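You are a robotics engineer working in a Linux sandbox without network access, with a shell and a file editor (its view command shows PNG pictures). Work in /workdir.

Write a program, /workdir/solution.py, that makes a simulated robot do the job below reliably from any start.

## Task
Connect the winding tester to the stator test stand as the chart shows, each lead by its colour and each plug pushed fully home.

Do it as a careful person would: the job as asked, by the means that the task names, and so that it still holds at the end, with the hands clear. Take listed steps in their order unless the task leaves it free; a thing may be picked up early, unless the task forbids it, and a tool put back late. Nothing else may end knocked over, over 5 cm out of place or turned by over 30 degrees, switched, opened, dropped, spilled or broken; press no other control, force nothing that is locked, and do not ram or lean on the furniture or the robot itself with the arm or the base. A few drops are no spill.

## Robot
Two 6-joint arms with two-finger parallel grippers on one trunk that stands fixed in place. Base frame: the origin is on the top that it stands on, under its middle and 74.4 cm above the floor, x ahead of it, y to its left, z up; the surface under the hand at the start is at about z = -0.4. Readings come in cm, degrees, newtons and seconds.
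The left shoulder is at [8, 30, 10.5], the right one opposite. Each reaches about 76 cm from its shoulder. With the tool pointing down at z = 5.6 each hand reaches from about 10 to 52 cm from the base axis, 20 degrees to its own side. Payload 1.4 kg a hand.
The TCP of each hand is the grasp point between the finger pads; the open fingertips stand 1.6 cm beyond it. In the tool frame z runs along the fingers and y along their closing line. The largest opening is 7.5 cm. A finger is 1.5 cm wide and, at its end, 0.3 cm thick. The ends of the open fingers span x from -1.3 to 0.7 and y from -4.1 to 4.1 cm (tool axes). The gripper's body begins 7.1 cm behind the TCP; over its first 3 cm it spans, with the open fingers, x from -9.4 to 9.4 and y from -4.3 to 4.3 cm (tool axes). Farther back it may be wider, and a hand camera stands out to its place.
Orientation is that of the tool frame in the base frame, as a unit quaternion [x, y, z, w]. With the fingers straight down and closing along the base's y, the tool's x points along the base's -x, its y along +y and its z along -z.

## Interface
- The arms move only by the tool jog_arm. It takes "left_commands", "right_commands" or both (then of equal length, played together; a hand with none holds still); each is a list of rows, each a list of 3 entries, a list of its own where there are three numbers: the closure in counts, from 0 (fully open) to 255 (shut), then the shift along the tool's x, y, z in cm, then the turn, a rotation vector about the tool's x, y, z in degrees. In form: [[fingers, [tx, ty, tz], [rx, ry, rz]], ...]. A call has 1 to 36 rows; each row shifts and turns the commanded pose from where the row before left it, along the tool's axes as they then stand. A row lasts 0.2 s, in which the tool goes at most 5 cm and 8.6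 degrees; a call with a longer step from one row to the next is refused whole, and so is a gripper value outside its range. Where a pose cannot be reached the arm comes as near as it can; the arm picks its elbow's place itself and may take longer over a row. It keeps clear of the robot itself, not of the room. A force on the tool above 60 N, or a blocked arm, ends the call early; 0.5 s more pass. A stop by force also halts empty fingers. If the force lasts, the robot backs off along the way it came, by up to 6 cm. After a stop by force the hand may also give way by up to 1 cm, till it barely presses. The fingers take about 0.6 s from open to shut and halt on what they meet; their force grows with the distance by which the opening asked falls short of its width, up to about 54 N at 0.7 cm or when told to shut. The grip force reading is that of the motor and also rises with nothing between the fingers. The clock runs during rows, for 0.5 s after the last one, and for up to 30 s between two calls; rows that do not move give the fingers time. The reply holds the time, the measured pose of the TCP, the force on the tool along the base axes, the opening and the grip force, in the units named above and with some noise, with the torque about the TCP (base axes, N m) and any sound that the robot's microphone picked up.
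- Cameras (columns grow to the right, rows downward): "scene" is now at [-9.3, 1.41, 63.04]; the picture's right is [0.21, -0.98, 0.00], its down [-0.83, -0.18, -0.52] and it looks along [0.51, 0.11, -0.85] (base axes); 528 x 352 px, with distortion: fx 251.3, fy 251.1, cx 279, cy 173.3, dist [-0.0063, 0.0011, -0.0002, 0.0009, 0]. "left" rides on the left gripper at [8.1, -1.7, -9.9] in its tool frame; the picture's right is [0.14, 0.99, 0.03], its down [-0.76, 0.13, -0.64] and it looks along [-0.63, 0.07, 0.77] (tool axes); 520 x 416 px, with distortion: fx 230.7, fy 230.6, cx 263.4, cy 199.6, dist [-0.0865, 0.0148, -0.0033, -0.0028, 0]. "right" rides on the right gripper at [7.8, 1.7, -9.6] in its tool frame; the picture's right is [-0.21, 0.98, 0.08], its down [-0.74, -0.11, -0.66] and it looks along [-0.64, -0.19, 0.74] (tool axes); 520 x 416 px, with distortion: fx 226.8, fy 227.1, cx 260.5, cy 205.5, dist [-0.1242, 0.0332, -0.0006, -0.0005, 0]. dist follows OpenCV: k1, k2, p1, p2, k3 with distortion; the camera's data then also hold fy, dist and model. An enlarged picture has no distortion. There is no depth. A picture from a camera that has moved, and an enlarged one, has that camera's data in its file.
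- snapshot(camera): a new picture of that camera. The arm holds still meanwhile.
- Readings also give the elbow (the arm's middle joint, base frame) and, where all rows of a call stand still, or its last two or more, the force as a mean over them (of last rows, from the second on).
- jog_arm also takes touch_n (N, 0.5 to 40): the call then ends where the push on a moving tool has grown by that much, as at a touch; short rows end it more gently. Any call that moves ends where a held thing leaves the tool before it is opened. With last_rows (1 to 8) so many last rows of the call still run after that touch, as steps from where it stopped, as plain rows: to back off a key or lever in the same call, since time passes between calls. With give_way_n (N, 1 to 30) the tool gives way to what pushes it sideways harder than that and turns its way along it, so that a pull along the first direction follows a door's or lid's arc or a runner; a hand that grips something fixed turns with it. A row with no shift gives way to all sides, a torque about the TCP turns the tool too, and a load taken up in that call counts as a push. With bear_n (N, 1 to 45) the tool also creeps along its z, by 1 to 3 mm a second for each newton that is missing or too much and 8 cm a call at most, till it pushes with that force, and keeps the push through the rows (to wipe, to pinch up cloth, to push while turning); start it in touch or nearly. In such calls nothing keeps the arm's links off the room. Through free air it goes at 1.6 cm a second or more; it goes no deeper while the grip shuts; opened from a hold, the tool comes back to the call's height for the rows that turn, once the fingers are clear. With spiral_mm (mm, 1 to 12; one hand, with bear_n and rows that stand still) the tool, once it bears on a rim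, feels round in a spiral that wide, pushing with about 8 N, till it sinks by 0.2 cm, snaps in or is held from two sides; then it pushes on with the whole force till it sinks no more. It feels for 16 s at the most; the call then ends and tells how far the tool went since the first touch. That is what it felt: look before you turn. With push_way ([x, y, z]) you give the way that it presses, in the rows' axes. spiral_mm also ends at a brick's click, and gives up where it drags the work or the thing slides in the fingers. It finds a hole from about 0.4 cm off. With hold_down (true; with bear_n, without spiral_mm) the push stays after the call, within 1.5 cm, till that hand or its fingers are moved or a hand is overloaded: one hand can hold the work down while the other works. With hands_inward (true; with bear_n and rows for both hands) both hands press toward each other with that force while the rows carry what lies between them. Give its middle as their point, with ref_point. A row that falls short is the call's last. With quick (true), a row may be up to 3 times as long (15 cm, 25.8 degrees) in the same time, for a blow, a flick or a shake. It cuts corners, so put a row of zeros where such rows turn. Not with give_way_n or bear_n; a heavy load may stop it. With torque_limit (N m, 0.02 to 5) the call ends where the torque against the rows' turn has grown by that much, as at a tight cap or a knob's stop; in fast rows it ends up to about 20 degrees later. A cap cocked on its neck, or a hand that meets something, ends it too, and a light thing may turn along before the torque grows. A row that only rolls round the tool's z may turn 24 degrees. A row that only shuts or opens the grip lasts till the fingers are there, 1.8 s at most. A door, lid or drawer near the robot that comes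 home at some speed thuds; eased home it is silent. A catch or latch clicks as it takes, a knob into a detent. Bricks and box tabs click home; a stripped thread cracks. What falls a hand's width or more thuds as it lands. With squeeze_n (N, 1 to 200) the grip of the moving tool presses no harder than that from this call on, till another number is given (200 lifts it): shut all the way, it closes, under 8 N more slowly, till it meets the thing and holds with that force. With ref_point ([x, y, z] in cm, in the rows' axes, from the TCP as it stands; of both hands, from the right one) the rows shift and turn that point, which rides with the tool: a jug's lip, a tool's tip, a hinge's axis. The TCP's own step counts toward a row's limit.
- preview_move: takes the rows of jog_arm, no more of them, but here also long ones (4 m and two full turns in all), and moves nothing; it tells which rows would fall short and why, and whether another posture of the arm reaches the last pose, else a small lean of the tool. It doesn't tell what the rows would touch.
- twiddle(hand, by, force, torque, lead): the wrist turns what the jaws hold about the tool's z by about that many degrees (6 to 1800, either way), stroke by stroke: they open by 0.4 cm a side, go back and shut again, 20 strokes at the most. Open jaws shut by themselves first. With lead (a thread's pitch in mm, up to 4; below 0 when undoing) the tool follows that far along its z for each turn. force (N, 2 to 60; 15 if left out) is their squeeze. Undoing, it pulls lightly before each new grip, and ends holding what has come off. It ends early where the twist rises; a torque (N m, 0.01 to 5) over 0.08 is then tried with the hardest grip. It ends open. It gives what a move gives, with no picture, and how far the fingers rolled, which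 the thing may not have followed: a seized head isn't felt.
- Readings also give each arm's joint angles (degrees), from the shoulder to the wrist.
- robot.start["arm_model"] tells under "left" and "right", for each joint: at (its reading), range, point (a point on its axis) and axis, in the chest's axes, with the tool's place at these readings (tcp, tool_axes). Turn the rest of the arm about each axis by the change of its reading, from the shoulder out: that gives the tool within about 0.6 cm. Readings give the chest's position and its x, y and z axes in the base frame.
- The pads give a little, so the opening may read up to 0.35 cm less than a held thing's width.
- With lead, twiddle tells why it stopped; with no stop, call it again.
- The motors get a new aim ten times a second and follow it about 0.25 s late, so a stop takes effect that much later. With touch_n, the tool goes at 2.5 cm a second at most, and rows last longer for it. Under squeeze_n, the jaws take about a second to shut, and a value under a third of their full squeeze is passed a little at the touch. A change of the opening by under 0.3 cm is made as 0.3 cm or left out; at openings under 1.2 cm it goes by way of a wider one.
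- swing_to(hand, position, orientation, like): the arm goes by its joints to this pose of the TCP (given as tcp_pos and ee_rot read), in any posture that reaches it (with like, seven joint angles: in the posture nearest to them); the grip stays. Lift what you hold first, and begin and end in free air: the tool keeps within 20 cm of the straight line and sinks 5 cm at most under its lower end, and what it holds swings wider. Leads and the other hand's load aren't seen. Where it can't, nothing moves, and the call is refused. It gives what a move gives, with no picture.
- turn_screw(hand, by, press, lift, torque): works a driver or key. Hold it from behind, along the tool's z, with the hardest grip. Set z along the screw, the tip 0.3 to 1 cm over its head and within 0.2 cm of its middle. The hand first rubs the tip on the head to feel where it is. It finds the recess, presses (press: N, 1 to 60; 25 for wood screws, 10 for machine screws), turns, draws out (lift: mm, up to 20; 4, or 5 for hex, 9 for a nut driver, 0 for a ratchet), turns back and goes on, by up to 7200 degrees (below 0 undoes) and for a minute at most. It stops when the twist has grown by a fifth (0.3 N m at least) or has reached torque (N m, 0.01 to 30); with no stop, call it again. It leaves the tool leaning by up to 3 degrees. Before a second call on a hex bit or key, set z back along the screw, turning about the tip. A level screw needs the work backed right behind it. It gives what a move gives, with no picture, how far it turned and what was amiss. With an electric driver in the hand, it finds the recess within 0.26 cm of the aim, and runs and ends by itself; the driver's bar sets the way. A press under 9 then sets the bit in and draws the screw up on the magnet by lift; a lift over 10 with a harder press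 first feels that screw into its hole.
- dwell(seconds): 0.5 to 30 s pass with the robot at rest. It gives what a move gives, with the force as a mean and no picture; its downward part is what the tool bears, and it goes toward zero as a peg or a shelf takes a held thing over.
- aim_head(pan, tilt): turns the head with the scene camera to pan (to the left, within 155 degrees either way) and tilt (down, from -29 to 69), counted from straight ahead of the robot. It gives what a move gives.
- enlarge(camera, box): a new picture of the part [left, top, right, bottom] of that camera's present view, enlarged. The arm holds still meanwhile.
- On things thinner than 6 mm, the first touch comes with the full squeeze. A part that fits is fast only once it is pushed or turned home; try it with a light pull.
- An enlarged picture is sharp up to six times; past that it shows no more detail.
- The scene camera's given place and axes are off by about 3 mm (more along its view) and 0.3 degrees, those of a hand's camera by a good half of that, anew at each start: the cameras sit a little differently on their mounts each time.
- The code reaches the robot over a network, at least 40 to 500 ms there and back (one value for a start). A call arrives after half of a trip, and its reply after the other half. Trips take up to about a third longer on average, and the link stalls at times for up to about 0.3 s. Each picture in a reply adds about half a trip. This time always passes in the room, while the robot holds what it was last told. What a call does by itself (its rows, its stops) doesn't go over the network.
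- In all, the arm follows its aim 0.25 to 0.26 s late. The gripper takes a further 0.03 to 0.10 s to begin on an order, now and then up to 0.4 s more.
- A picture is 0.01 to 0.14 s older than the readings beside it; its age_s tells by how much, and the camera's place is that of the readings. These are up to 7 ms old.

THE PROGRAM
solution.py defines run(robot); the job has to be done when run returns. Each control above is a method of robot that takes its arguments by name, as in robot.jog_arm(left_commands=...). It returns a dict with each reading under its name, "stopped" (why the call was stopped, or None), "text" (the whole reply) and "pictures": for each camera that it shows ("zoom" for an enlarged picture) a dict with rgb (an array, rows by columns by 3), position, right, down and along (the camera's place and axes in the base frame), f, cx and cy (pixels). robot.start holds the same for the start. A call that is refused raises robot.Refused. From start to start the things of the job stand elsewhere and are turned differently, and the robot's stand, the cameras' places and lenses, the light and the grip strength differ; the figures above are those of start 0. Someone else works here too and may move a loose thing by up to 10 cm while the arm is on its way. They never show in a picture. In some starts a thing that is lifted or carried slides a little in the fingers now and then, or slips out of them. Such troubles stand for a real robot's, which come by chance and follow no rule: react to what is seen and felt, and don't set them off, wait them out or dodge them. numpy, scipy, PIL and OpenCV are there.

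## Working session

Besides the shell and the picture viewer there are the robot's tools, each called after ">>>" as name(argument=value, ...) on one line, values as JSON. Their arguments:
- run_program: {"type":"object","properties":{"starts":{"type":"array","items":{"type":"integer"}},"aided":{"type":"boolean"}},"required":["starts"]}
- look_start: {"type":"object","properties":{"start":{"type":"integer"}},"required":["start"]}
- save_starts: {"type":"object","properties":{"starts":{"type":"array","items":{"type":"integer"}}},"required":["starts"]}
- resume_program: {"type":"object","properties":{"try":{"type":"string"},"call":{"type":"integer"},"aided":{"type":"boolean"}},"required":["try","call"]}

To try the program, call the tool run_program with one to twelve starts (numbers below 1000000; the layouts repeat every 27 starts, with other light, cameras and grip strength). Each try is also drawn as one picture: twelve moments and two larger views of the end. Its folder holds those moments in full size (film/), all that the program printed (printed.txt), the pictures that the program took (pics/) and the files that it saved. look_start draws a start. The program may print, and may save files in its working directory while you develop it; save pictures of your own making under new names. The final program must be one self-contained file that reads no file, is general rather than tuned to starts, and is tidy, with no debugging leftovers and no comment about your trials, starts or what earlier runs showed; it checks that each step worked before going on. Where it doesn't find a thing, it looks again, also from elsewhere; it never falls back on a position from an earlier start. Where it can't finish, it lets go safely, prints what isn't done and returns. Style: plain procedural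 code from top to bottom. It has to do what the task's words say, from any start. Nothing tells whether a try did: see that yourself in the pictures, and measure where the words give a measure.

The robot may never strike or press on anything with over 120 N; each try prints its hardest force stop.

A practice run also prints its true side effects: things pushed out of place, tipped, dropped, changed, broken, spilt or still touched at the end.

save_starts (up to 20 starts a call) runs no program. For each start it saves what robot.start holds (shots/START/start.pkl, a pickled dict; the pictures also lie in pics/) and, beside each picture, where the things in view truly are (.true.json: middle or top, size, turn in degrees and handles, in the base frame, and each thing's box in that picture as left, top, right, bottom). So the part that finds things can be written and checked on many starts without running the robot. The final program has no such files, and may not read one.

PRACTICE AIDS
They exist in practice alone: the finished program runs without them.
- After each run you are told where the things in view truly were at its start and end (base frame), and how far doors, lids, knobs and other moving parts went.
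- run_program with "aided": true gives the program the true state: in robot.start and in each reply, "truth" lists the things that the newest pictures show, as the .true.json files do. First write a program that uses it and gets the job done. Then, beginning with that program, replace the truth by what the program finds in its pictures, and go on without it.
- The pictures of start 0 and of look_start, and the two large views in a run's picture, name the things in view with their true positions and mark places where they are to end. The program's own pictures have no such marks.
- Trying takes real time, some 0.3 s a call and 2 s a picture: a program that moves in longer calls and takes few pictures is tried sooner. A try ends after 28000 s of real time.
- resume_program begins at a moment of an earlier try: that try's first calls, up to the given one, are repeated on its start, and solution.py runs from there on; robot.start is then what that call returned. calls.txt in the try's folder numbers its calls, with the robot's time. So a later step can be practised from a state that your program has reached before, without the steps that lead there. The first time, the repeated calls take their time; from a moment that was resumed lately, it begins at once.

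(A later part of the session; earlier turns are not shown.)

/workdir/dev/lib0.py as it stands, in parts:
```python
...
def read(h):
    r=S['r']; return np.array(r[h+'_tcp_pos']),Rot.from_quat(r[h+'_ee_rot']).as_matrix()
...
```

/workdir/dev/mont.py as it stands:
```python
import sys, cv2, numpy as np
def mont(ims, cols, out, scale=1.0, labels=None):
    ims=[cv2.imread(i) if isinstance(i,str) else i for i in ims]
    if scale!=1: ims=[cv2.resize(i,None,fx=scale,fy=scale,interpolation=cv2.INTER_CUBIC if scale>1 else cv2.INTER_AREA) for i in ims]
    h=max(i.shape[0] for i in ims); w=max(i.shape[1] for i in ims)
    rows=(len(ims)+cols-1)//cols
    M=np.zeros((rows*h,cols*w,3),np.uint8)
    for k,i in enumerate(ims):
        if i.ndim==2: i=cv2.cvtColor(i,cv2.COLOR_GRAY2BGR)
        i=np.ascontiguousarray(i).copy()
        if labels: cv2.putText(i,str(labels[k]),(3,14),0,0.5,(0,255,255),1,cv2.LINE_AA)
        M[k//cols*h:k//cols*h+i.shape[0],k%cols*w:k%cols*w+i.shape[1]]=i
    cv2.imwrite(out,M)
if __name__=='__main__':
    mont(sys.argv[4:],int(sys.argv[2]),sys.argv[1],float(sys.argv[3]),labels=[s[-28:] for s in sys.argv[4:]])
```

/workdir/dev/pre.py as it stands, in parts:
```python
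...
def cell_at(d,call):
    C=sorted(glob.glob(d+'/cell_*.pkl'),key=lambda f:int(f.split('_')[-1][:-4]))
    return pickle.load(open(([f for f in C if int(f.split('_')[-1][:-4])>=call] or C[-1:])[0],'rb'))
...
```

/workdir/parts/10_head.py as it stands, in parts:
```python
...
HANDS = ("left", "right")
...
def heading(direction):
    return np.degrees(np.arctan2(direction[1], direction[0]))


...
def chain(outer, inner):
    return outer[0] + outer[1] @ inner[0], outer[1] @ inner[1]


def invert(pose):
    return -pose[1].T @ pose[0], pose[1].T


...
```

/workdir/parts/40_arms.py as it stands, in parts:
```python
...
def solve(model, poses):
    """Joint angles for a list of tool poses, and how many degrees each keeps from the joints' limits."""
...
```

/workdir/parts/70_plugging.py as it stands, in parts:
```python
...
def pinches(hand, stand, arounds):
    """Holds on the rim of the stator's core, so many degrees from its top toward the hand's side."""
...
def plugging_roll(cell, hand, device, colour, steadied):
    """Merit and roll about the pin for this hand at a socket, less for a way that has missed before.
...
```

```bash
cd /workdir; cat parts/80_freeing.py; cat dev/f.sh; cat dev/pre.py; python3 dev/sum.py 050 | sed -E 's/<([0-9]+):laid>/L/g; s/<[0-9]+:rolled[^>]*>/R/g' | cut -c1-1500
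```

```text
# ---------------------------------------------------------------- leads that are caught

def silhouette(cell, device):
    """The part of the map that a device covers, as the head camera sees it."""
    eye = cell["lenses"]["scene"]["pose"][0]
    covered = np.zeros(cell["maps"]["black"].shape, np.uint8)
    for pose, low, high in device_boxes(device):
        rays = place(pose, list(itertools.product(*zip(low, high)))) - eye
        corners = map_pixels(eye + rays * (lying_height(cell) - eye[2]) / rays[:, 2:])
        cv2.fillConvexPoly(covered, cv2.convexHull(corners.round().astype(np.int32)), 1)
    return covered > 0


def pinned_lead(cell):
    """The colour of a lead that runs in under a device and comes out elsewhere, and that device; or None."""
    devices = list(cell["devices"].values())
    distances = [distance_to(silhouette(cell, device)) for device in devices]
    for colour, (device, away) in itertools.product(sorted(COLOURS, key="black".__eq__), zip(devices, distances)):
        depth = place(invert(device["pose"]), map_points(0))[..., 0]
        on_bench = (np.min(distances, axis=0) > 0.3) | (depth < 0.2)
        shown = lead_patches(cell, colour) & (depth < 0.9 * DEVICE_DEPTH) & on_bench
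        pieces, _ = ndimage.label(ndimage.binary_dilation(shown, iterations=6))
        holding = {pieces[tuple(map_pixels(pose[0])[::-1].astype(int))]: score
                   for score, pose in likely_plugs(cell, colour)[:2]}
        ends = [piece for piece in np.unique(pieces[shown & (away < 2.0)])
                if away[pieces == piece].max() > 3.5 or holding.get(piece, 0) > 1.0]
        if len(ends) > 1 and len(holding) > 1:
            return colour, device
    return None


def brace(cell, hand, device):
    """Leans shut fingers lightly on the top of a device's panel. False if the hand doesn't get there."""
    arm, ahead = cell[hand], device["pose"][1][:, 0]
    nose = FINGER_CORNER - [FINGER_SLOPE[1][0], 0, 0]
    spots = [(0, SIDE[hand] * aside, PANEL_HEIGHT[device["kind"]] - 1.3) for aside in (0, 2.2, 6.6)]
    tools = [(point - axes @ nose, axes) for point in on_device(device, spots)
             for axes in (hand_axes(heading(ahead) - SIDE[hand] * 20, tilt) for tilt in (52, 64))]
    joints, room = solve(arm["fitted"], tools)
    tool, joints = tools[np.argmax(room > 6)], joints[np.argmax(room > 6)]
    aim = strained(arm, joints, nose, BRACING * ahead, np.sign(inward_rates(arm, joints, device["pose"])))
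    arm["opening"] = 0.0
    note("brace", room)  #DBG
    return (room.max() > 6 and travel(cell, hand, shifted(tool, 1.5 * UP - 3 * ahead))
            and glide(cell, hand, shifted(tool, -ahead), 1.0, within=0.15) and drive(cell, hand, [aim], 0.4))


def heave(cell, hand):
    """Pulls up on the gripped stator till the stand rises a little, or as hard as the hand may."""
    arm, tool = cell[hand], tool_pose(cell, hand)
    joints = solve(arm["fitted"], [shifted(tool, 0.8 * UP)])[0][0]
    for force in np.arange(4, HEAVING + 1):
        lifting = drive(cell, hand, [strained(arm, joints, PAD, force * UP)], 0.6, rest=2)
        note("heave", force, gap(tool, tool_pose(cell, hand)))  #DBG
        if not lifting or tool_pose(cell, hand)[0][2] > tool[0][2] + 0.9:
            break


def draw_out(cell, hand, device, spot):
    """Pulls the gripped plug away from the device and lays it on the spot."""
    tool = tool_pose(cell, hand)
    ahead, aside, _ = place(invert(device["pose"]), tool[0])
    cell[hand]["most_lag"] = PULLING_LAG
    set_fingers(cell, hand, 0.0)
    if glide(cell, hand, shifted(tool, device["pose"][1] @ [min(-5 - ahead, 0), np.sign(aside), 1.5])):
        set_down(cell, hand, spot)
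    cell[hand]["most_lag"] = SNAG_LAG
    relax(cell, hand)
    snapshot(cell, "scene")  #DBG


def pull_free(cell, colour, device):
    """Draws a lead out from under the front of a device. The other hand lifts the device or holds it back."""
    plugs = sorted(loose_plugs(cell, colour, 2), key=lambda plug: -place(invert(device["pose"]), plug[0])[0])
    for plug, far_plug in zip(plugs, plugs[::-1]):
        hand = HANDS[int(place(invert(device["pose"]), plug[0])[1] < 0)]
        option = choose_grip(cell, [hand], colour, plug)
        if option:
            break
    else:
        return
    grip, other, spot = option[2], OTHER[hand], None
    note("== FREE", colour, hand)  #DBG
    if take(cell, hand, colour, plug, grip):
        positions, axes, cost = free_spots(cell, colour, plug)
        short = np.linalg.norm(plug[0] - far_plug[0]) + 3 - np.linalg.norm(positions - far_plug[0], axis=1)
        behind = place(invert(device["pose"]), positions)[:, 0] + 13
        spots = positions, axes, cost + 0.5 * np.maximum(short, 0) + np.maximum(behind, 0)
        spot = choose_spot(cell, hand, spots, hand, [grip], 0)
    if not spot:
        let_go(cell, hand)
        return
    hold = device["kind"] == "stand" and stator_hold(cell, other, (-10, 0, 10))[1]
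    if hold:
        if take_hold(cell, other, hold):
            resting = read_joints(cell, other)
            heave(cell, other)
            draw_out(cell, hand, device, spot)
            drive(cell, other, [resting], 0.3, rest=2)
        let_go(cell, hand)
        leave_hold(cell, other, hold)
    else:
        braced = brace(cell, other, device)
        note("!! braced", braced)  #DBG
        draw_out(cell, hand, device, spot)
        let_go(cell, hand)
        if braced:
            relax(cell, other, pace=0.4)
            glide(cell, other, shifted(tool_pose(cell, other), -5 * device["pose"][1][:, 0]))


def along_cable(points, start):
    """How far each point of a cable is from a start, going by the cable rather than across its bends."""
    steps = cdist(*2 * [np.r_[[start], points]])
    return shortest_path(np.maximum(steps, 2 * steps - 2.5) + 1e-3, indices=0)[1:]


def cable_grips(cell, colour, anchor):
    """A lead's loose end, poses of the tool round its bare cable, and how far along the cable each is from that end.

    If no plug shows, the end is what lies farthest from the anchor."""
    shown = lead_patches(cell, colour)
    hidden = np.any([silhouette(cell, device) for device in cell["devices"].values()], axis=0)
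    thick = distance_to(hidden | ndimage.binary_opening(shown, np.ones((9, 9))))
    points, bare = (values[shown & (thick > 0)][::8] for values in (map_points(lying_height(cell)), thick > 3.0))
    if not bare.any():
        return None, [], []
    plugs = loose_plugs(cell, colour, 1)
    end = plugs[0][0] if plugs else points[bare][cdist(points[bare], [anchor]).argmax()]
    grip = shifted(grip_pose(cell, hand_axes(0, 0)), -0.9 * UP)
    tools = [chain((point, turn([0, 0, heading(np.linalg.svd(points[apart < 1.5] - point)[2][0]) + flip])), grip)
             for point, apart in zip(points[bare][::3], cdist(points[bare][::3], points)) for flip in (0, 180)]
    return end, tools, along_cable(points, end)[bare][::3].repeat(2)


def take_cable(cell, hand, tool):
    """Shuts the fingers gently round a cable, lower down if they miss it. False if they don't have it."""
    cell[hand]["tried"].append(tool)
    opening = cell[hand]["opening"] = PICK_OPENING + 0.6
    for lower in (0.0, 0.5, 1.0) if travel(cell, hand, raised(tool, HOVER)) else ():
        if not glide(cell, hand, shifted(tool, -lower * UP), 0.7, within=0.2):
            break
        width = set_fingers(cell, hand, 0.0, GENTLE_SQUEEZE)
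        note("!! tugged", width)  #DBG
        if width > 0.1:
            return width < 0.7
        set_fingers(cell, hand, opening)
    return False


def tug_lead(cell, colour):
    """Takes a lead by its cable, near a loose end, and draws that end toward the middle of the bench.

    If the other end is plugged in, the hand goes no farther from its socket than the cable allows."""
    middle = np.array([*BENCH_MIDDLE, lying_height(cell)])
    sockets = [socket_pose(device, colour, device["pose"])[0]
               for device in cell["devices"].values() if colour in device["plugged"]]
    end, tools, along = cable_grips(cell, colour, [*sockets, middle][0])
    if not tools:
        return
    room = sample(room_on_bench(cell, colour), map_pixels([place(tool, PAD) for tool in tools]))
    merits = [2 * np.minimum(room, 1.5) - 0.3 * along - 3 * times_tried(cell, hand, tools)
              + 20 * (ease(cell, hand, tools) > 0.4) for hand in HANDS]
    side, best = np.unravel_index(np.argmax(merits), np.shape(merits))
    hand, tool = HANDS[side], tools[best]
    goals = [shifted(tool, 3 * UP + step * unit(middle - end)) for step in (0, 3, 6, 9)]
    for socket in sockets:
        reach = max(0.85 * CABLE_LENGTH - along[best], np.linalg.norm(tool[0] - socket))
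        goals = [goal for goal in goals if np.linalg.norm(goal[0] - socket) < reach + 1]
    note("== TUG", colour, hand, tool[0].round(), round(along[best]), len(goals))  #DBG
    if take_cable(cell, hand, tool) and glide(cell, hand, raised(tool, 3.0)):
        path, room = solve(cell[hand]["fitted"], goals)
        carry(cell, hand, path[room > 0], 1.5)
        glide(cell, hand, shifted(tool_pose(cell, hand), -2 * UP))
    let_go(cell, hand)


#!/bin/bash
awk -F'[[ ]' -v a=$2 -v b=$3 '{if ($0 ~ /^\[[0-9]+ /) c=$2+0} c>=a && c<=b' runs/$1/log.txt | grep -vE "settle|hold |hands|seat|follow [ts]${4:+|$4}" | sed -E 's/  +/ /g; s/np.float64//g; s/ [0-9]+s\]/]/; s/\. / /g' | cut -c1-170
import pickle,sys,json,os,glob,time
sys.path.insert(0,'/workdir/dev')
import numpy as np, cv2
from mont import mont
np.set_printoptions(precision=2,suppress=True,linewidth=200)
STAT={}; VERB=[True]; KEPT=[]
def note(*a):
    if VERB[0]: print(*a)
def keep(kind,**k): KEPT.append(dict(k,kind=kind))
for f in sorted(glob.glob('/workdir/parts/*.py')): exec(compile(open(f).read(),f,'exec'))
def bgr(im): return np.ascontiguousarray(np.clip(im,0,255).astype(np.uint8)[...,::-1])
def draw_fit(k,size=240,span=3.2,gain=1.0):
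    v=k['view']; c=project(v,k['pose'][0]); per=v['f'][0]/((k['pose'][0]-v['pose'][0])@v['pose'][1][:,2]); z=size/(2*span*per)
    M=np.array([[z,0,size/2-z*c[0]],[0,z,size/2-z*c[1]]])
    im=bgr(255*(np.clip(cv2.warpAffine(v['image'],M,(size,size),flags=cv2.INTER_CUBIC),0,255)/255)**gain); T=lambda p:tuple(((np.asarray(p)*z+M[:,2])*16).round().astype(int).tolist())
    pts,_=outline(v,k['pose'],plug_cloud(k['scale']))
    for p in project(v,place(k['pose'],pts)): cv2.circle(im,T(p),8,(255,255,255),-1,cv2.LINE_AA,4)
    for p,w in zip(k['edges'],k['weight']):
        if w>.3: cv2.circle(im,T(p),8,(255,0,255),-1,cv2.LINE_AA,4)
    cv2.circle(im,T(project(v,place(k['pose'],[(PLUG_HALF[0]+PIN_LENGTH)*k['scale'],0,0]))),32,(255,255,0),1,cv2.LINE_AA,4)
    return im
def load_run(d):
    K=pickle.load(open(d+'/kept.pkl','rb'))
    return K
def pic_file(d,i):
    return sorted([f for f in glob.glob(d+'/pics/*.png') if not os.path.basename(f).startswith('000_')],key=lambda f:int(os.path.basename(f).split('_')[0]))[i-1+int(os.environ.get('OFF',0))]
def with_image(d,v):
    if 'image' not in v: v['image']=cv2.imread(pic_file(d,v['id']))[...,::-1].astype(np.float32)
    return v
def keep_map(image): pass
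def checkpoint(cell): pass
def amend(**k): KEPT[-1].update(k)

def pic_view(f):
    j=json.load(open(f[:-4]+'.json')); j['rgb']=cv2.imread(f)[...,::-1]; return as_view(j)
def call_pics(d):
    calls=[int(l.split()[0]) for l in open(d+'/calls.txt') if 'snap' in l or 'enl' in l]
    F=sorted([f for f in glob.glob(d+'/pics/*.png') if not os.path.basename(f).startswith('000_')],key=lambda f:int(os.path.basename(f).split('_')[0]))
    return dict(zip(calls,F[int(os.environ.get('OFF',0)):]))
def cell_at(d,call):
    C=sorted(glob.glob(d+'/cell_*.pkl'),key=lambda f:int(f.split('_')[-1][:-4]))
    return pickle.load(open(([f for f in C if int(f.split('_')[-1][:-4])>=call] or C[-1:])[0],'rb'))
def remap(d,call):
    global scan_bench,keep_map
    call=min((int(f[-8:-4]) for f in glob.glob(d+'/map_*.jpg')),key=lambda c:abs(c-call))
    P=call_pics(d); cell=cell_at(d,call); got=[]
    scan_bench=lambda cell:[pic_view(P[c]) for c in range(call-5,call+1)]; keep_map=got.append
    map_leads(cell); return cell,got[0]
## 87 [9/10 t:0.0,-0.0,0 s:1.3,1.2,-5] | 64 gre>t rrdi s5x3 | 119 gre>s rrfw <175:slid 5 0.40> <176:stuck 5> <177:no hold> <182:stuck 5>  FALSE last@5(1.54) SETB(l4f1) | 194 AGAIN green stand short left <217:p-15> s5x2 | 247 blu>t llfw s5x5 f2 | 329 blu>s rrfw <377:P0> s5x7 f2 | 433 red>s rrdi <465:p30> s5x5 | 507 red>t llfw s5x5 | 583 bla>t rrdi s5x5 | 642 bla>s rrdi <675:P0> s5x3 | 713 yel>t llfw <714:meet the robot's body; short by 1.3 > SETB | 729 yel>t llfw s5x5 | 803 yel>s rrfw
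## 92 [9/10 t:0.0,0.0,0 s:0.5,0.2,-0] | 64 blu>t llfw s5x2 | 134 blu>s rrfl L | 171 blu>s rrfw L SETB(l4f1) | 251 blu>s rrdi R R TF0.00@262 SETB | 276 blu>s rrfw s5x2 | 342 gre>t lldi s5x2 | 394 gre>s lldi R R s5x2 | 452 red>t lldi s5x2 | 508 red>s rrfw SETB | 551 red>s rrfw R R <559:slip -3.30> SETB | 593 red>s rrfw <600:wide 0.13> SETB | 635 TUG red right 22. 0. 1. 6 4 <640:tugged 0.36> | 657 red>s rrfw R R <668:slip -2.30> s5x2 | 731 bla>t lldi s5x2 | 785 bla>s rrfw SETB | 826 bla>s rrdi <834:sloped 0.50> s5x1 | 876 yel>t llfw s5x1 | 943 yel>s rrfl L
## 93 [7/10 t:0.0,0.0,0 s:-0.1,0.1,-1] | 64 gre>t rrdi s15x13 | 143 gre>s rrdi s7x4 | 202 blu>t llfw s5x3 | 275 blu>s rrfw <286: the held thing left the tool; the c> SETB | 303 blu>s rrfw TF0.00@314 SETB | 328 blu>s rrfw TF0.00@337 SETB | 350 TUG blue right 38. -12. 1. 15 4 <355:tugged 0.35> | 374 blu>s rrfw TF0.07@386 SETB | 400 blu>s rrfw TF0.00@412 SETB | 426 blu>s rrfw SETB | 446 TUG blue right 36. -10. 1. 10 4 <451:tugged 0.33> <452: the held thing left the tool; the c> | 471 red>t lldi s9x5 | 528 red>s rrfw <538: the held thing left the tool; the c> SETB | 555 red>s rrfw TF0.00@566 SETB | 580 red>s rrfw SETB | 618 TUG red right 29. -20. 1. 6 4 <621:tugged 0.33> | 640 red>s rrfw s7x4 | 710 bla>t llfw s7x4 | 780 bla>s rrfw s7x4 | 852 yel>s rrdi
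## 94 [10/10 t:0.0,0.0,0 s:-0.0,0.0,0] | 64 blu>s rrdi s5x8 | 128 blu>t llfw s5x3 | 199 gre>t lldi s5x4 | 252 gre>s lldi s5x5 | 311 bla>t lldi s5x4 | 368 bla>s rrfl L | 403 bla>s rrdi s5x4 | 456 red>t lldi s5x3 | 512 red>s lldi s5x3 | 573 yel>t llfw s5x3 | 646 yel>s lldi s5x6 END 714 1347s
## 95 [4/10 t:0.0,0.0,0 s:4.2,2.2,-15] | 64 gre>t rrfw <76:slip 3.20> s13x11 | 155 gre>s rrfw SETB | 196 gre>s rrfw <234:not held> L SETB | 260 gre>s rrdi R R <294:slid 5 0.50> <296:no hold> <308:slid 5 0.60> <319:slid 5 0.30> <330:slid 5 0.40> <345:slid 5 0.70> <356:slid 5 0.60> <367:slid 5 0.40> <380:slid 5 0.60> <381:stuck 5> f8 FALSE last@5(1.09) SETB(l24f8) | 397 blu>s rrfw <440:p30> s5x3 | 476 BACK right True -4.2 -2.2 15. <493:back [-4.2 -2.2 15 ]> | 495 blu>t llfw s11x7 | 570 BACK right True -4.2 -2.2 15. <587:back [-4.2 -2.2 15 ]> | 591 red>t lldi s5x3 | 647 BACK right True -4.2 -2.2 15. <664:back [-4.2 -2.2 14.9]> | 666 red>s rrfw SETB | 707 BACK right True -4.2 -2.2 14.9 <722:back [-4.2 -2.2 14.9]> | 729 red>s rrdi R R <739:slip -2.10> <754:no hold> <763:stuck 5>  FALSE last@5(1.02) SETB(l1f1) | 775 AGAIN red stand short left
## 97 [8/10 t:0.0,0.0,0 s:0.0,0.0,-0] | 53 FREE green left <63:sloped 0.50> <68:braced True> | 145 gre>t rrfw s5x6 | 223 gre>s rrfw <234:wide 0.18> <240:slip 2.60> s5x4 | 309 red>s rrfw s5x4 | 384 red>t llfw s5x5 | 459 blu>s rrdi s5x4 | 514 blu>t llfl L | 551 blu>t lldi s5x5 | 606 bla>s rrfw s5x5 | 686 bla>t llfl <691:sloped 0.80> <697:slip 4.60> L | 728 bla>t llfw <740:slip -2.70> SETB | 779 bla>t llfw R R s7x5 | 855 yel>s rrfw <858:meet the robot's body; short by 0.8 > TFunseen@858 SETB
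## 98 [9/10 t:0.0,-0.0,0 s:0.0,0.0,-0] | 64 blu>s rrfw s5x5 | 141 blu>t llfw s5x4 | 226 gre>s rrdi s5x5 | 283 gre>t llfw s5x4 | 358 red>s rrfw s5x5 | 439 red>t llfl R R <448:slip 2.80> L | 479 red>t lldi R R s5x5 | 542 yel>t lldi s5x5 | 598 yel>s rrfw s5x4 | 672 bla>t lldi <678:sloped 0.80> s5x5 | 731 bla>s lrfw <745:NO SPOT> L SETB | 761 bla>s rrfl L | 800 bla>s rrfw
## 99 [8/10 t:-0.3,-0.2,1 s:0.0,0.0,-0] | 55 FREE blue left R R <71:braced True> | 108 FREE blue right <123:braced True> | 201 gre>t rrdi s5x6 | 259 gre>s rrfw s5x4 | 336 red>s rrfw <348:slip 3.20> s5x5 | 417 red>t llfw SETB | 458 red>t llfw SETB | 497 red>t llfw s5x5 | 571 blu>t lldi R R s5x6 | 631 blu>s rrfw s7x9 | 714 bla>t lldi s7x7 | 775 bla>s rrfw R R s9x7
```

```bash
cd /workdir; for s in 92 93 95 97 99; do echo "## $s"; grep -E "== PLUG|rel |pivot|parted|held |sits|SETBACK" runs/050_start$s/log.txt | sed -E 's/  +/ /g; s/np.float64//g; s/ [0-9]+s\]/]/; s/\. / /g' | awk '/== PLUG/{buf=""} {buf=buf "\n" substr($0,1,130)} /SETBACK/{if (buf ~ /pivot/) print buf}' ; done | head -150
```

```text
## 92

[171] == PLUG blue stand right right fwd
[179] rel [-0.24 -0.06 0.25] 13.58 [-0.4, -0.9, -1.7]
[191] pivot 13.57 10.70 pad [-0.16 -0.04 -0.11] grip 4.60 1.32
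[193] parted 1.57 1.61 0.00
[194] rel [-0.24 -0 0.3 ] 40.54 [-0.8, -1.2, 0.5]
[195] held blue [ 0.43 -0.17 0.14] 0.37 [-0.21 0.17 -0.2 ]
[195] sits True -0.21 -0.20 0.56
[207] held blue [-0.12 0.04 -0.01] 0.25 [-0.1 -0.04 -0.2 ]
[207] sits True -0.09 -0.20 0.86
[240] SETBACK blue

[508] == PLUG red stand right right fwd
[517] rel [-0.08 0.28 0.36] -26.97 [3.6, 0.2, -0.6]
[532] pivot -27.58 10.02 pad [-0.17 -0.27 0.12] grip 4.30 1.32
[534] parted 1.57 1.58 3.50
[535] rel [-0.08 0 0.55] 40.26 [-0.5, 3.0, 1.4]
[536] held red [0.62 0.05 0.38] 0.44 [-0.24 0.16 -0.18]
[540] SETBACK red

[551] == PLUG red stand right right fwd
[558] rel [-0.18 0.26 0.32] 11.87 [-0.6, -0.6, 2.3]
[574] pivot 10.94 40.00 pad [-0.4 -0.12 0.18] grip 4.70 1.32
[576] parted 1.57 1.61 0.10
[577] rel [-0.18 -0 0.59] 40.32 [-0.7, -0.1, 0.4]
[578] held red [-0.95 0.05 0.38] 0.77 [ 1.22 0.16 -0.14]
[578] sits True 1.20 -0.11 -0.73
[582] SETBACK red

[593] == PLUG red stand right right fwd
[605] rel [0.03 0.19 0.44] 12.97 [1.6, 0.8, -2.5]
[617] pivot 11.92 40.46 pad [-0.3 -0.14 0.19] grip 4.40 1.32
[619] parted 1.57 1.51 0.80
[620] rel [ 0.02 -0 0.6 ] 40.42 [0.1, -1.0, -0.6]
[621] held red [-0.64 0.04 0.33] 0.78 [ 1.12 0.14 -0.08]
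[621] sits True 1.10 -0.07 -0.22
[625] SETBACK red

[785] == PLUG black stand right right fwd
[793] rel [-0.03 0.02 0.22] -27.43 [-0.3, 1.0, 2.6]
[807] pivot -27.94 15.05 pad [-0.36 -0.07 0.11] grip 4.10 1.32
[809] parted 1.57 1.51 0.00
[810] rel [-0.03 0 0.59] 40.60 [-1.1, -1.7, -0.3]
[811] held black [ 0.02 -0.19 -0.04] 0.40 [0.4 0.35 0.27]
[811] held black [ 0.21 -0 -0.09] 0.37 [0.22 0.17 0.32]
[811] sits True 0.47 0.25 11.30
[815] SETBACK black
## 93

[580] == PLUG red stand right right fwd
[588] rel [-0.16 0.12 0.56] 12.02 [-4.3, -2.5, -0.4]
[602] pivot 11.93 18.10 pad [-0.44 -0.04 0.17] grip 3.40 1.27
[604] parted 1.52 1.57 0.00
[605] rel [-0.16 -0 0.57] 40.34 [1.2, 0.3, 0.6]
[606] held red [-0.03 0.14 0.12] 0.17 [ 0.33 -0.05 0.07]
[608] SETBACK red
## 95

[155] == PLUG green stand right right fwd
[165] rel [-0.17 0.02 0.25] -14.72 [4.5, -3.3, -0.4]
[177] pivot -15.40 25.13 pad [-0.34 -0.08 -0.28] grip 5.30 1.36
[179] parted 1.61 1.64 0.10
[180] rel [-0.17 -0 0.09] 40.00 [-1.2, -0.5, -0.1]
[181] held green [-0.07 -0.27 0.19] 0.16 [ 0.36 0.2 -0.42]
[181] held green [-0 0 0.08] 0.02 [ 0.3 -0.07 -0.31]
[185] SETBACK green

[196] == PLUG green stand right right fwd
[205] rel [-0.13 0.16 0.34] 12.94 [-2.6, 1.3, -0.5]
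[217] pivot 12.56 31.49 pad [-0.15 -0.19 -0.25] grip 5.00 1.36
[219] parted 1.61 1.64 0.10
[220] rel [-0.13 -0 0.1 ] 41.02 [-0.3, -0.1, -0.1]
[221] held green [ 0.97 -0.04 -0.04] 0.61 [-0.65 -0.03 -0.19]
[221] sits True -0.63 -0.18 1.28
[234] held green [ 0.92 -0.06 -0.25] 0.66 [-1.56 -0.01 0.07]
[234] sits True -1.52 0.12 3.38
[249] SETBACK green

[666] == PLUG red stand right right fwd
[674] rel [-0.18 -0.38 0 ] -13.10 [-2.0, 1.3, -0.4]
[690] pivot -13.61 22.06 pad [-0.58 -0.33 -0.17] grip 4.90 1.36
[692] parted 1.61 1.66 0.60
[693] rel [-0.19 -0 0.21] 40.35 [-0.3, -3.9, 0.7]
[694] held red [0.1 0.05 0.21] 0.44 [ 0.17 -0.15 -0.32]
[698] SETBACK red
## 97

[728] == PLUG black tester left left fwd
[739] rel [ 0.05 -0.08 0.32] -0.02 [-1.1, 1.1, 1.0]
[760] pivot -0.38 16.81 pad [-0.34 -0.01 0.1 ] grip 5.10 1.33
[762] parted 1.58 1.36 0.90
[763] rel [0.04 0 0.57] 41.04 [-0.9, 0.1, -0.5]
[764] held black [-0.55 -0.01 0.18] 0.66 [ 1.05 -0.23 0.04]
[764] sits True 1.05 0.04 -0.14
[768] SETBACK black
## 99

[417] == PLUG red tester left left fwd
[426] rel [-0.1 0.02 0.29] -1.67 [-0.1, -0.4, 1.0]
[439] pivot -1.59 18.49 pad [-0.01 0.35 -0.42] grip 4.90 1.36
[441] parted 1.61 1.64 0.10
[442] rel [-0.1 -0 -0.06] 40.37 [-0.4, 2.0, 0.2]
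[443] held red [0.03 0.32 0.05] 0.31 [ 0.33 -0.32 -0.45]
[447] SETBACK red

[458] == PLUG red tester left left fwd
[467] rel [-0.61 0.01 0.24] 14.06 [-0.8, -0.1, 2.2]
[480] pivot 13.93 12.91 pad [-0.18 0.17 -0.32] grip 4.70 1.32
[482] parted 1.57 1.52 0.00
[483] rel [-0.61 -0 0.04] 40.09 [-0.6, 1.3, -0.9]
[484] held red [-0.22 -0.33 -0.48] 0.13 [0.07 0.33 0.19]
[486] SETBACK red
```

```bash
cd /workdir; ls runs | sed 's/_start.*//' | sort | uniq -c | tail -12; cat > /tmp/rel.py <<'E'
import re,glob,numpy as np
R=[]
for f in sorted(glob.glob('/workdir/runs/04[3-9]_*/log.txt')+glob.glob('/workdir/runs/05*_*/log.txt')):
    t=open(f).read()
    for part in t.split('== PLUG')[1:]:
        part=part.split('== ')[0]
        kind=part.split('\n')[0].split()[-1]
        m=re.search(r'rel \[\s*(\S+)\s+(\S+)\s+([^\s\]]+)\s*\] (\S+)',part)
        if not m: continue
        after=part[m.end():]
        pre=after.split('pivot')[0].split('line ')[0]
        empty=bool(re.search(r'TAKE FAILED 0\.[0-3]',pre)) or 'left the tool' in pre
        tipfail='pivot' in part and 'SETBACK' in part and 'line ' not in part
        R.append((*map(float,m.groups()),kind=='direct',empty,tipfail,'pivot' in part))
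        if empty: print(f.split('/')[-2],kind,m.groups())
R=np.array(R)
for d in (0,1):
  print('direct',d)
  for lo,hi in ((-1,0),(0,.15),(.15,.25),(.25,.35),(.35,.45),(.45,.55),(.55,2)):
    s=R[(R[:,4]==d)&(R[:,2]>=lo)&(R[:,2]<hi)]
    print(lo,hi,len(s),'empty',s[:,5].sum(),'tipfail',s[:,6].sum(),'of',s[:,7].sum())
print('by lateral')
for lo,hi in ((0,.05),(.05,.1),(.1,.15),(.15,.25),(.25,2)):
    s=R[(R[:,4]==0)&(abs(R[:,1])>=lo)&(abs(R[:,1])<hi)]
    print(lo,hi,len(s),'empty',s[:,5].sum(),'tipfail',s[:,6].sum(),'of',s[:,7].sum())
print('by tilt')
for lo,hi in ((-50,-21),(-21,-7),(-7,7),(7,21),(21,35),(35,60)):
    s=R[(R[:,4]==0)&(R[:,3]>=lo)&(R[:,3]<hi)]
    print(lo,hi,len(s),'empty',s[:,5].sum(),'tipfail',s[:,6].sum(),'of',s[:,7].sum())
E
python3 /tmp/rel.py
```

```text
     10 039
      3 040
     10 041
      4 042
      8 043
     12 044
      8 045
      1 046
      1 047
      9 048
      9 049
      8 050
043_start55 fwd ('-0.55', '-1.81', '2.22', '-30.16')
043_start56 fwd ('-0.09', '-0.3', '0.7', '12.89')
043_start59 fwd ('-0.07', '-0.17', '1.16', '12.28')
043_start62 fwd ('0.31', '0.2', '1.66', '42.61')
045_start76 fwd ('-0.06', '0.2', '1.39', '13.08')
048_start73 fwd ('-0.73', '0.08', '1.35', '27.89')
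048_start73 fwd ('-0.14', '-0.43', '1.01', '-0.73')
048_start76 fwd ('-0.22', '-0.35', '0.53', '-0.23')
048_start83 direct ('-0.17', '0.71', '1.48', '41.84')
048_start85 fwd ('-0.03', '0.16', '1.87', '27.70')
049_start103 fwd ('-0.68', '-0.3', '0.81', '14.06')
049_start88 fwd ('0.06', '-0.35', '1.44', '42.23')
049_start88 fwd ('-0.5', '0.03', '1.55', '23.79')
049_start88 fwd ('-1.07', '0.12', '1.98', '-32.51')
049_start91 fwd ('-0.47', '-0.2', '1.33', '25.98')
049_start91 fwd ('-0.89', '-0.14', '1.25', '25.96')
049_start91 fwd ('-0.93', '-0.29', '0.98', '27.30')
050_start92 direct ('-0.41', '0.05', '1.79', '40.30')
050_start93 fwd ('-0.04', '-0.02', '0.44', '-13.76')
050_start93 fwd ('-0.01', '-0.05', '0.51', '-13.21')
050_start93 fwd ('-0.27', '-0.13', '0.73', '-28.60')
050_start93 fwd ('-0.27', '1.11', '2.48', '-1.44')
050_start93 fwd ('-0.3', '0.15', '0.59', '-0.96')
050_start93 fwd ('-0.03', '0.15', '0.52', '-14.39')
050_start93 fwd ('-0.06', '-0.24', '0.63', '-14.33')
direct 0
-1 0 5 empty 0.0 tipfail 0.0 of 2.0
0 0.15 28 empty 0.0 tipfail 5.0 of 24.0
0.15 0.25 47 empty 0.0 tipfail 11.0 of 36.0
0.25 0.35 88 empty 0.0 tipfail 14.0 of 70.0
0.35 0.45 98 empty 1.0 tipfail 14.0 of 72.0
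0.45 0.55 106 empty 3.0 tipfail 8.0 of 76.0
0.55 2 116 empty 17.0 tipfail 21.0 of 73.0
direct 1
-1 0 1 empty 0.0 tipfail 0.0 of 0.0
0 0.15 2 empty 0.0 tipfail 0.0 of 0.0
0.15 0.25 15 empty 0.0 tipfail 0.0 of 0.0
0.25 0.35 59 empty 0.0 tipfail 0.0 of 0.0
0.35 0.45 73 empty 0.0 tipfail 0.0 of 0.0
0.45 0.55 57 empty 0.0 tipfail 0.0 of 0.0
0.55 2 52 empty 2.0 tipfail 0.0 of 0.0
by lateral
0 0.05 75 empty 2.0 tipfail 17.0 of 55.0
0.05 0.1 93 empty 2.0 tipfail 9.0 of 70.0
0.1 0.15 87 empty 3.0 tipfail 6.0 of 57.0
0.15 0.25 102 empty 8.0 tipfail 18.0 of 71.0
0.25 2 133 empty 8.0 tipfail 23.0 of 100.0
by tilt
-50 -21 41 empty 3.0 tipfail 9.0 of 38.0
-21 -7 110 empty 4.0 tipfail 9.0 of 58.0
-7 7 82 empty 4.0 tipfail 15.0 of 67.0
7 21 163 empty 4.0 tipfail 25.0 of 135.0
21 35 41 empty 6.0 tipfail 2.0 of 17.0
35 60 53 empty 2.0 tipfail 13.0 of 38.0
```

```bash
cd /workdir; bash dev/f.sh 050_start95 280 382 "drive|travel|sight|panel" | cut -c1-150 | head -90
```

```text
[283] held green [ 0.08 0.07 -0.04] 0.88 [-0.05 -0.11 0.21]
[283] pitch 0.50 2.61 3.81
[283] sits True -0.04 0.21 1.87
[288] line [-0.16 -0.04 -0.38]
[290] line [0.21 0.07 0.02]
[291] FED green stand right [-0.85 -0 0.1 ]
[294] PUSH green stand 5 [ 0.49 -0.01 0.03] [ 0.61 0.16 -1.87] [-0.8 -0.1 1.2] first [0.33 0.03 0.02]
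[294] !! slid 5 0.50
[295] miss stuck 5
[296] !! no hold
[300] line [ 0 0.1 -0.22]
[302] line [-0.05 -0.08 -0.16]
[304] line [-0.03 -0 -0.07]
[305] FED green stand right [-0.85 -0 0.1 ]
[308] PUSH green stand 5 [ 0.48 -0.01 0.01] [ 0.73 0.22 -2.25] [-0.4 -0.5 1.4] first [0.32 0.02 0.01]
[308] !! slid 5 0.60
[309] miss stuck 5
[311] line [-0.67 -0.37 -0.03]
[313] line [0.76 0.36 0.07]
[315] line [-0.05 -0.04 -0.09]
[316] FED green stand right [-0.85 -0 0.1 ]
[319] PUSH green stand 5 [ 0.51 -0.01 -0 ] [ 0.49 0.07 -1.61] [-0.8 -0.3 0.8] first [0.31 0.02 0.01]
[319] !! slid 5 0.30
[320] miss stuck 5
[322] line [-0.45 -0.25 0.03]
[324] line [ 0.36 0.25 -0.06]
[326] line [0.14 0.08 0.1 ]
[327] FED green stand right [-0.85 -0.1 0.05]
[330] PUSH green stand 5 [ 0.49 -0.01 -0 ] [ 0.53 0.09 -1.63] [-0.3 -0.3 0.9] first [ 0.3 -0.02 -0.01]
[330] !! slid 5 0.40
[331] miss stuck 5
[333] line [-0.42 -0.29 -0.02]
[335] line [0.39 0.3 0.14]
[337] line [-0.05 -0.07 -0.21]
[339] line [0.06 0.05 0.04]
[340] FED green stand right [-0.85 -0 0.24]
[343] PUSH green stand 5 [ 0.46 -0.01 -0 ] [ 0.39 0.05 -1.21] [-0.4 -0.5 0.4] first [ 0.2 -0 0.01]
[345] PUSH green stand 5 [ 0.5 -0.01 -0.02] [ 0.54 0.13 -1.57] [-0.3 -0.4 1 ] first [ 0.2 -0 0.01]
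[345] !! slid 5 0.70
[346] miss stuck 5
[348] line [-0.98 -0.5 0.01]
[350] line [ 0.76 0.47 -0.04]
[352] line [ 0.17 -0.05 0.08]
[353] FED green stand right [-0.85 -0 -0.03]
[356] PUSH green stand 5 [ 0.5 -0.01 -0.01] [ 0.75 0.08 -2.3 ] [-0.3 -0.8 1.4] first [ 0.34 0.01 -0.03]
[356] !! slid 5 0.60
[357] miss stuck 5
[359] line [-0.6 -0.28 0.04]
[361] line [0.72 0.48 0.1 ]
[363] line [ 0.07 -0.14 -0.03]
[364] FED green stand right [-0.85 0.1 0.1 ]
[367] PUSH green stand 5 [ 0.48 -0.01 -0.02] [ 0.59 0.04 -1.66] [-0.6 -0.6 0.6] first [ 0.34 0.01 -0.04]
[367] !! slid 5 0.40
[368] miss stuck 5
[370] line [-0.43 -0.27 0.04]
[372] line [ 0.38 0.29 -0 ]
[374] line [ 0.03 -0.06 0.03]
[375] FED green stand right [-0.85 -0 0.4 ]
[378] PUSH green stand 5 [ 0.49 -0.02 -0.03] [ 0.31 -0.03 -0.98] [-0.7 -0.3 -0.1] first [ 0.14 -0 0 ]
[380] PUSH green stand 5 [ 1.09 -0 -0.02] [ 0.51 0.06 -1.6 ] [-0.6 -1.1 0.2] first [ 0.14 -0 0 ]
[380] !! slid 5 0.60
[381] !! stuck 5
[381] PLUGGED green stand False
```

```bash
cd /workdir; ls runs/050_start95 | grep cell | tr '\n' ' '; grep -E "hands green stand|hands red stand" runs/050_start95/log.txt | cut -c1-140 | sed -n '1,40p' | uniq | tail -24; cat dev/r.py; cat > /tmp/pb.py <<'E'
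exec(open('/workdir/dev/pre.py').read())
cell=cell_at('runs/050_start95',493)
stand=cell['devices']['stand']
print(stand['pose'][0],heading(stand['pose'][1][:,0]),cell['stand_place'][0],heading(cell['stand_place'][1][:,0]))
for hand in HANDS:
    arm=cell[hand]
    H=list(pinches(hand,stand,range(-10,61,10)))
    P=list(itertools.product(range(-10,61,10), range(50, 101, 5), (0, 5, 10)))
    j,r=solve(arm['fitted'],[h['tool'] for h in H])
    j2,r2=solve(arm['fitted'],[chain(cell['stand_place'],chain(invert(stand['pose']),h['tool'])) for h in H])
    print(hand,arm['model']['range'].tolist(),(r>4).sum(),(r2>0).sum())
    for i in np.argsort(-r)[:6]: print(P[i],j[i].round(),r[i].round(),j2[i].round(),r2[i].round())
E
python3 /tmp/pb.py
```

```text
cell_153.pkl cell_194.pkl cell_258.pkl cell_393.pkl cell_493.pkl cell_587.pkl cell_60.pkl cell_664.pkl cell_722.pkl cell_775.pkl [63 78s] hands green stand left [-8.09 -0.  ]
[63 78s] hands green stand right [0.63 0.  ]
[154 287s] hands green stand left [-8.09 -0.  ]
[154 287s] hands green stand right [0.63 0.  ]
[195 356s] hands green stand left [-8.09 -0.  ]
[195 356s] hands green stand right [0.63 0.  ]
[224 415s] hands green stand right [0.63 0.  ]
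[259 454s] hands green stand left [-8.09 -0.  ]
[259 454s] hands green stand right [0.63 0.  ]
[274 491s] hands green stand right [0.63 0.  ]
[590 1109s] hands red stand left [-8.14 -0.  ]
[590 1109s] hands red stand right [0.59 0.  ]
[665 1247s] hands red stand left [-8.14 -0.  ]
[665 1247s] hands red stand right [0.59 0.  ]
[728 1343s] hands red stand left [-8.14 -0.  ]
[728 1343s] hands red stand right [0.59 0.  ]
[742 1381s] hands red stand right [ 0.59  0.    0.44 15.    0.29 30.  ]
[775 1426s] hands red stand left [ -8.14  -0.     2.07 -15.     0.06 -30.  ]
[775 1426s] hands red stand right [ 0.59  0.    0.44 15.    0.29 30.  ]
[775 1426s] hands red stand left [ -8.14  -0.     2.07 -15.     0.06 -30.  ]

import pickle
FROM=['']
def run(robot):
    cell=pickle.load(open('/workdir/runs/'+FROM[0]+'.pkl','rb')); cell['robot']=robot
    connect_leads(cell)
[ 44.4  -24.88   3.3 ] -17.082032723640573 [ 40.21 -27.06   3.3 ] -2.123574229314233
left [[-148.0, 173.0], [-88.0, 118.0], [24.0, 175.0], [-88.0, 88.0], [2.0, 178.0], [-118.0, 118.0]] 6 158
(60, 95, 10) [ 35.  77.  35. -32.  26.  10.] 11.0 [ 41.  53.  82. -51.  47.   5.] 37.0
(50, 95, 10) [ 35.  77.  32. -29.  27.  10.] 8.0 [ 41.  53.  80. -49.  48.   5.] 39.0
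(60, 100, 10) [ 35.  82.  32. -43.  27.  19.] 8.0 [ 41.  56.  82. -61.  48.   9.] 27.0
(60, 90, 10) [ 35.  75.  32. -16.  26.   0.] 8.0 [ 41.  51.  80. -40.  47.   1.] 45.0
(50, 100, 10) [ 35.  82.  30. -41.  28.  18.] 6.0 [ 41.  56.  81. -59.  48.   9.] 29.0
(40, 95, 10) [ 36.  78.  28. -26.  27.   9.] 4.0 [ 42.  53.  78. -47.  48.   5.] 41.0
right [[-148.0, 173.0], [-88.0, 118.0], [24.0, 175.0], [-88.0, 88.0], [2.0, 178.0], [-118.0, 118.0]] 177 18
(-10, 60, 10) [ -9.  23.  84.  50.  35. -60.] 33.0 [-11.  29.  72.  81.  31. -91.] 7.0
(0, 60, 10) [-11.  23.  83.  52.  35. -62.] 33.0 [-13.  31.  70.  84.  31. -93.] 4.0
(-10, 55, 10) [ -8.  24.  79.  56.  40. -61.] 32.0 [ -9.  29.  71.  81.  36. -88.] 7.0
(10, 60, 10) [-12.  24.  82.  54.  34. -64.] 32.0 [-14.  32.  69.  87.  31. -96.] 1.0
(20, 60, 10) [-13.  24.  82.  56.  34. -66.] 32.0 [-15.  33.  67.  88.  31. -98.] -90.0
(30, 60, 10) [-14.  24.  82.  57.  33. -68.] 31.0 [ -16.   34.   66.   88.   32. -101.] -90.0
```

```bash
cd /workdir; cat > /tmp/pb.py <<'E'
exec(open('/workdir/dev/pre.py').read())
for d,c in (('runs/050_start95',258),('runs/050_start87',110)):
    cell=cell_at(d,c)
    stand=cell['devices']['stand']
    print(stand['pose'][0],heading(stand['pose'][1][:,0]))
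    for colour in ('green','red'):
        for hand in HANDS: plugging_roll(cell,hand,stand,colour,True)
E
python3 /tmp/pb.py | cut -c1-200; grep -l "no hold" runs/04[5-9]*/log.txt runs/05*/log.txt | tr '\n' ' '
```

```text
[ 40.19 -27.05   3.3 ] -2.1265205858228335
hold right 1.127930735378595 (('z15r15a3.0c3.4s17', array([ -9.,  25.,  73.,  67.,  49., -24.])), 6.0)
hold right 1.2517939412522274 (('z15r10a2.7c6.6s16', array([  4.,  26.,  64.,  71.,  83., -20.])), 6.0)
hands green stand left [ -8.09  -0.     1.61 -15.     1.61 -30.  ]
hold left 0.0 None
hold left 0.0 None
hold left 0.0 None
hands green stand right [ 0.63  0.    0.48 15.    0.33 30.  ]
hold right 1.2760974020452618 (('z15r15a3.4c3.4s17', array([ -9.,  25.,  73.,  67.,  49., -24.])), 6.0)
hold right 1.2760974020452618 (('z15r15a3.4c3.4s17', array([ -9.,  25.,  73.,  67.,  49., -24.])), 6.0)
hands red stand left [ -8.13  -0.     1.72 -15.     1.6  -30.  ]
hold left 0.0 None
hold left 0.0 None
hold left 0.291829919205737 (('z15r7a0.3c1.3s17', array([47., 57., 42., 10., 65., 13.])), 6.0)
hands red stand right [ 0.65  0.    0.5  15.    0.7  30.  ]
[ 40.85 -24.64   3.19] 3.186714368234269
hold right 1.1217572003131075 (('z15r22a2.5c3.5s17', array([ -7.,  29.,  72.,  60.,  48., -20.])), 6.0)
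hold right 1.251793941252227 (('z15r11a2.7c5.9s16', array([  2.,  32.,  60.,  70.,  76., -12.])), 6.0)
hands green stand left [ -8.08  -0.     1.62 -15.     1.63 -30.  ]
hold left 0.0 None
hold left 0.0 None
hold left 0.0 None
hands green stand right [ 0.63  0.    0.48 15.    0.33 30.  ]
hold right 1.3246397854973664 (('z15r14a2.6c4.1s14', array([ -5.,  32.,  63.,  68.,  55., -20.])), 6.0)
hold right 1.3246397854973664 (('z15r14a2.6c4.1s14', array([ -5.,  32.,  63.,  68.,  55., -20.])), 6.0)
hands red stand left [ -8.11  -0.     1.8  -15.     1.65 -30.  ]
hold left 0.0 None
hold left 0.28716738584117085 (('z14r21a0.3c1.8s17', array([44., 53., 52.,  4., 61., 11.])), 6.0)
hold left 0.5436437325496509 (('z14r11a1.0c1.8s17', array([43., 57., 44.,  7., 60., 11.])), 6.0)
hands red stand right [ 0.64  0.    0.83 15.    0.99 30.  ]
runs/045_start78/log.txt runs/045_start79/log.txt runs/048_start76/log.txt runs/048_start84/log.txt runs/049_start87/log.txt runs/049_start93/log.txt runs/049_start95/log.txt runs/050_start87/log.txt runs/050_start95/log.txt 
```

```bash
cd /workdir; bash dev/f.sh 050_start87 285 420 "drive|travel|sight|panel|line|bear" | grep -E "PUSH|FED|miss|SNAP" | cut -c1-130 | head -40
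```

```text
[290] FED blue tester left [-0.85 0 0.1 ]
[293] PUSH blue tester 5 [ 0.23 -0.3 -0.86] [0.02 0.02 0.06] [-1.1 0.8 0.3] first [ 0.24 -0.4 -0.06]
[294] miss slipped 5
[303] FED blue tester left [-0.85 0 0.1 ]
[306] PUSH blue tester 5 [ 1.09 0.07 -0.04] [-0.08 -0.1 -0.15] [-1.7 -0.9 1.2] first [ 0.23 -0.16 0.32]
[308] PUSH blue tester 5 [ 1.49 0.07 -0.05] [0.04 0.11 0.1 ] [-1.4 -0.7 0.7] first [ 0.23 -0.16 0.32]
[310] PUSH blue tester 5 [ 1.63 0.07 -0.06] [0.03 0.01 0.1 ] [-1.5 -0.4 0.2] first [ 0.23 -0.16 0.32]
[312] PUSH blue tester 5 [ 1.8 0.07 -0.06] [ 0.01 0.01 -0.03] [-1.1 -0.3 0.6] first [ 0.23 -0.16 0.32]
[314] PUSH blue tester 5 [ 1.96 0.07 -0.07] [-0 0.02 0.03] [-1.5 -0.1 0.3] first [ 0.23 -0.16 0.32]
[314] SNAP blue tester 5x5
[384] FED blue stand right [-0.85 -0 0.1 ]
[388] PUSH blue stand 5 [ 0.56 -0.67 -0.69] [0.01 0.02 0.03] [-1.5 0.6 -0.8] first [ 0.35 -0.05 0.09]
[391] miss slipped 5
[394] FED blue stand right [-0.85 -0 0.1 ]
[398] PUSH blue stand 5 [ 1.37 -0.1 -0.17] [ 0.01 -0 -0.03] [-0.7 -0.9 0.1] first [ 0.28 -0.02 -0.01]
[400] PUSH blue stand 5 [ 1.7 -0.09 -0.32] [-0.01 -0 0.12] [-0.4 0 0.1] first [ 0.28 -0.02 -0.01]
[402] PUSH blue stand 5 [ 1.8 -0.1 -0.34] [ 0.06 -0.02 0.01] [-0.7 0.4 -0.1] first [ 0.28 -0.02 -0.01]
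[404] PUSH blue stand 5 [ 1.89 -0.09 -0.34] [-0 0 0.08] [-0.5 0.4 0.1] first [ 0.28 -0.02 -0.01]
[406] PUSH blue stand 5 [ 1.99 -0.08 -0.33] [ 0.01 -0.01 0.03] [-0.5 0.4 0.2] first [ 0.28 -0.02 -0.01]
[408] PUSH blue stand 5 [ 2.1 -0.08 -0.31] [0.01 0.02 0.07] [-0.4 0.3 0.2] first [ 0.28 -0.02 -0.01]
[410] PUSH blue stand 5 [ 2.24 -0.08 -0.31] [0.01 0.01 0.08] [-0.2 0.1 0.4] first [ 0.28 -0.02 -0.01]
[410] SNAP blue stand 5x7
```

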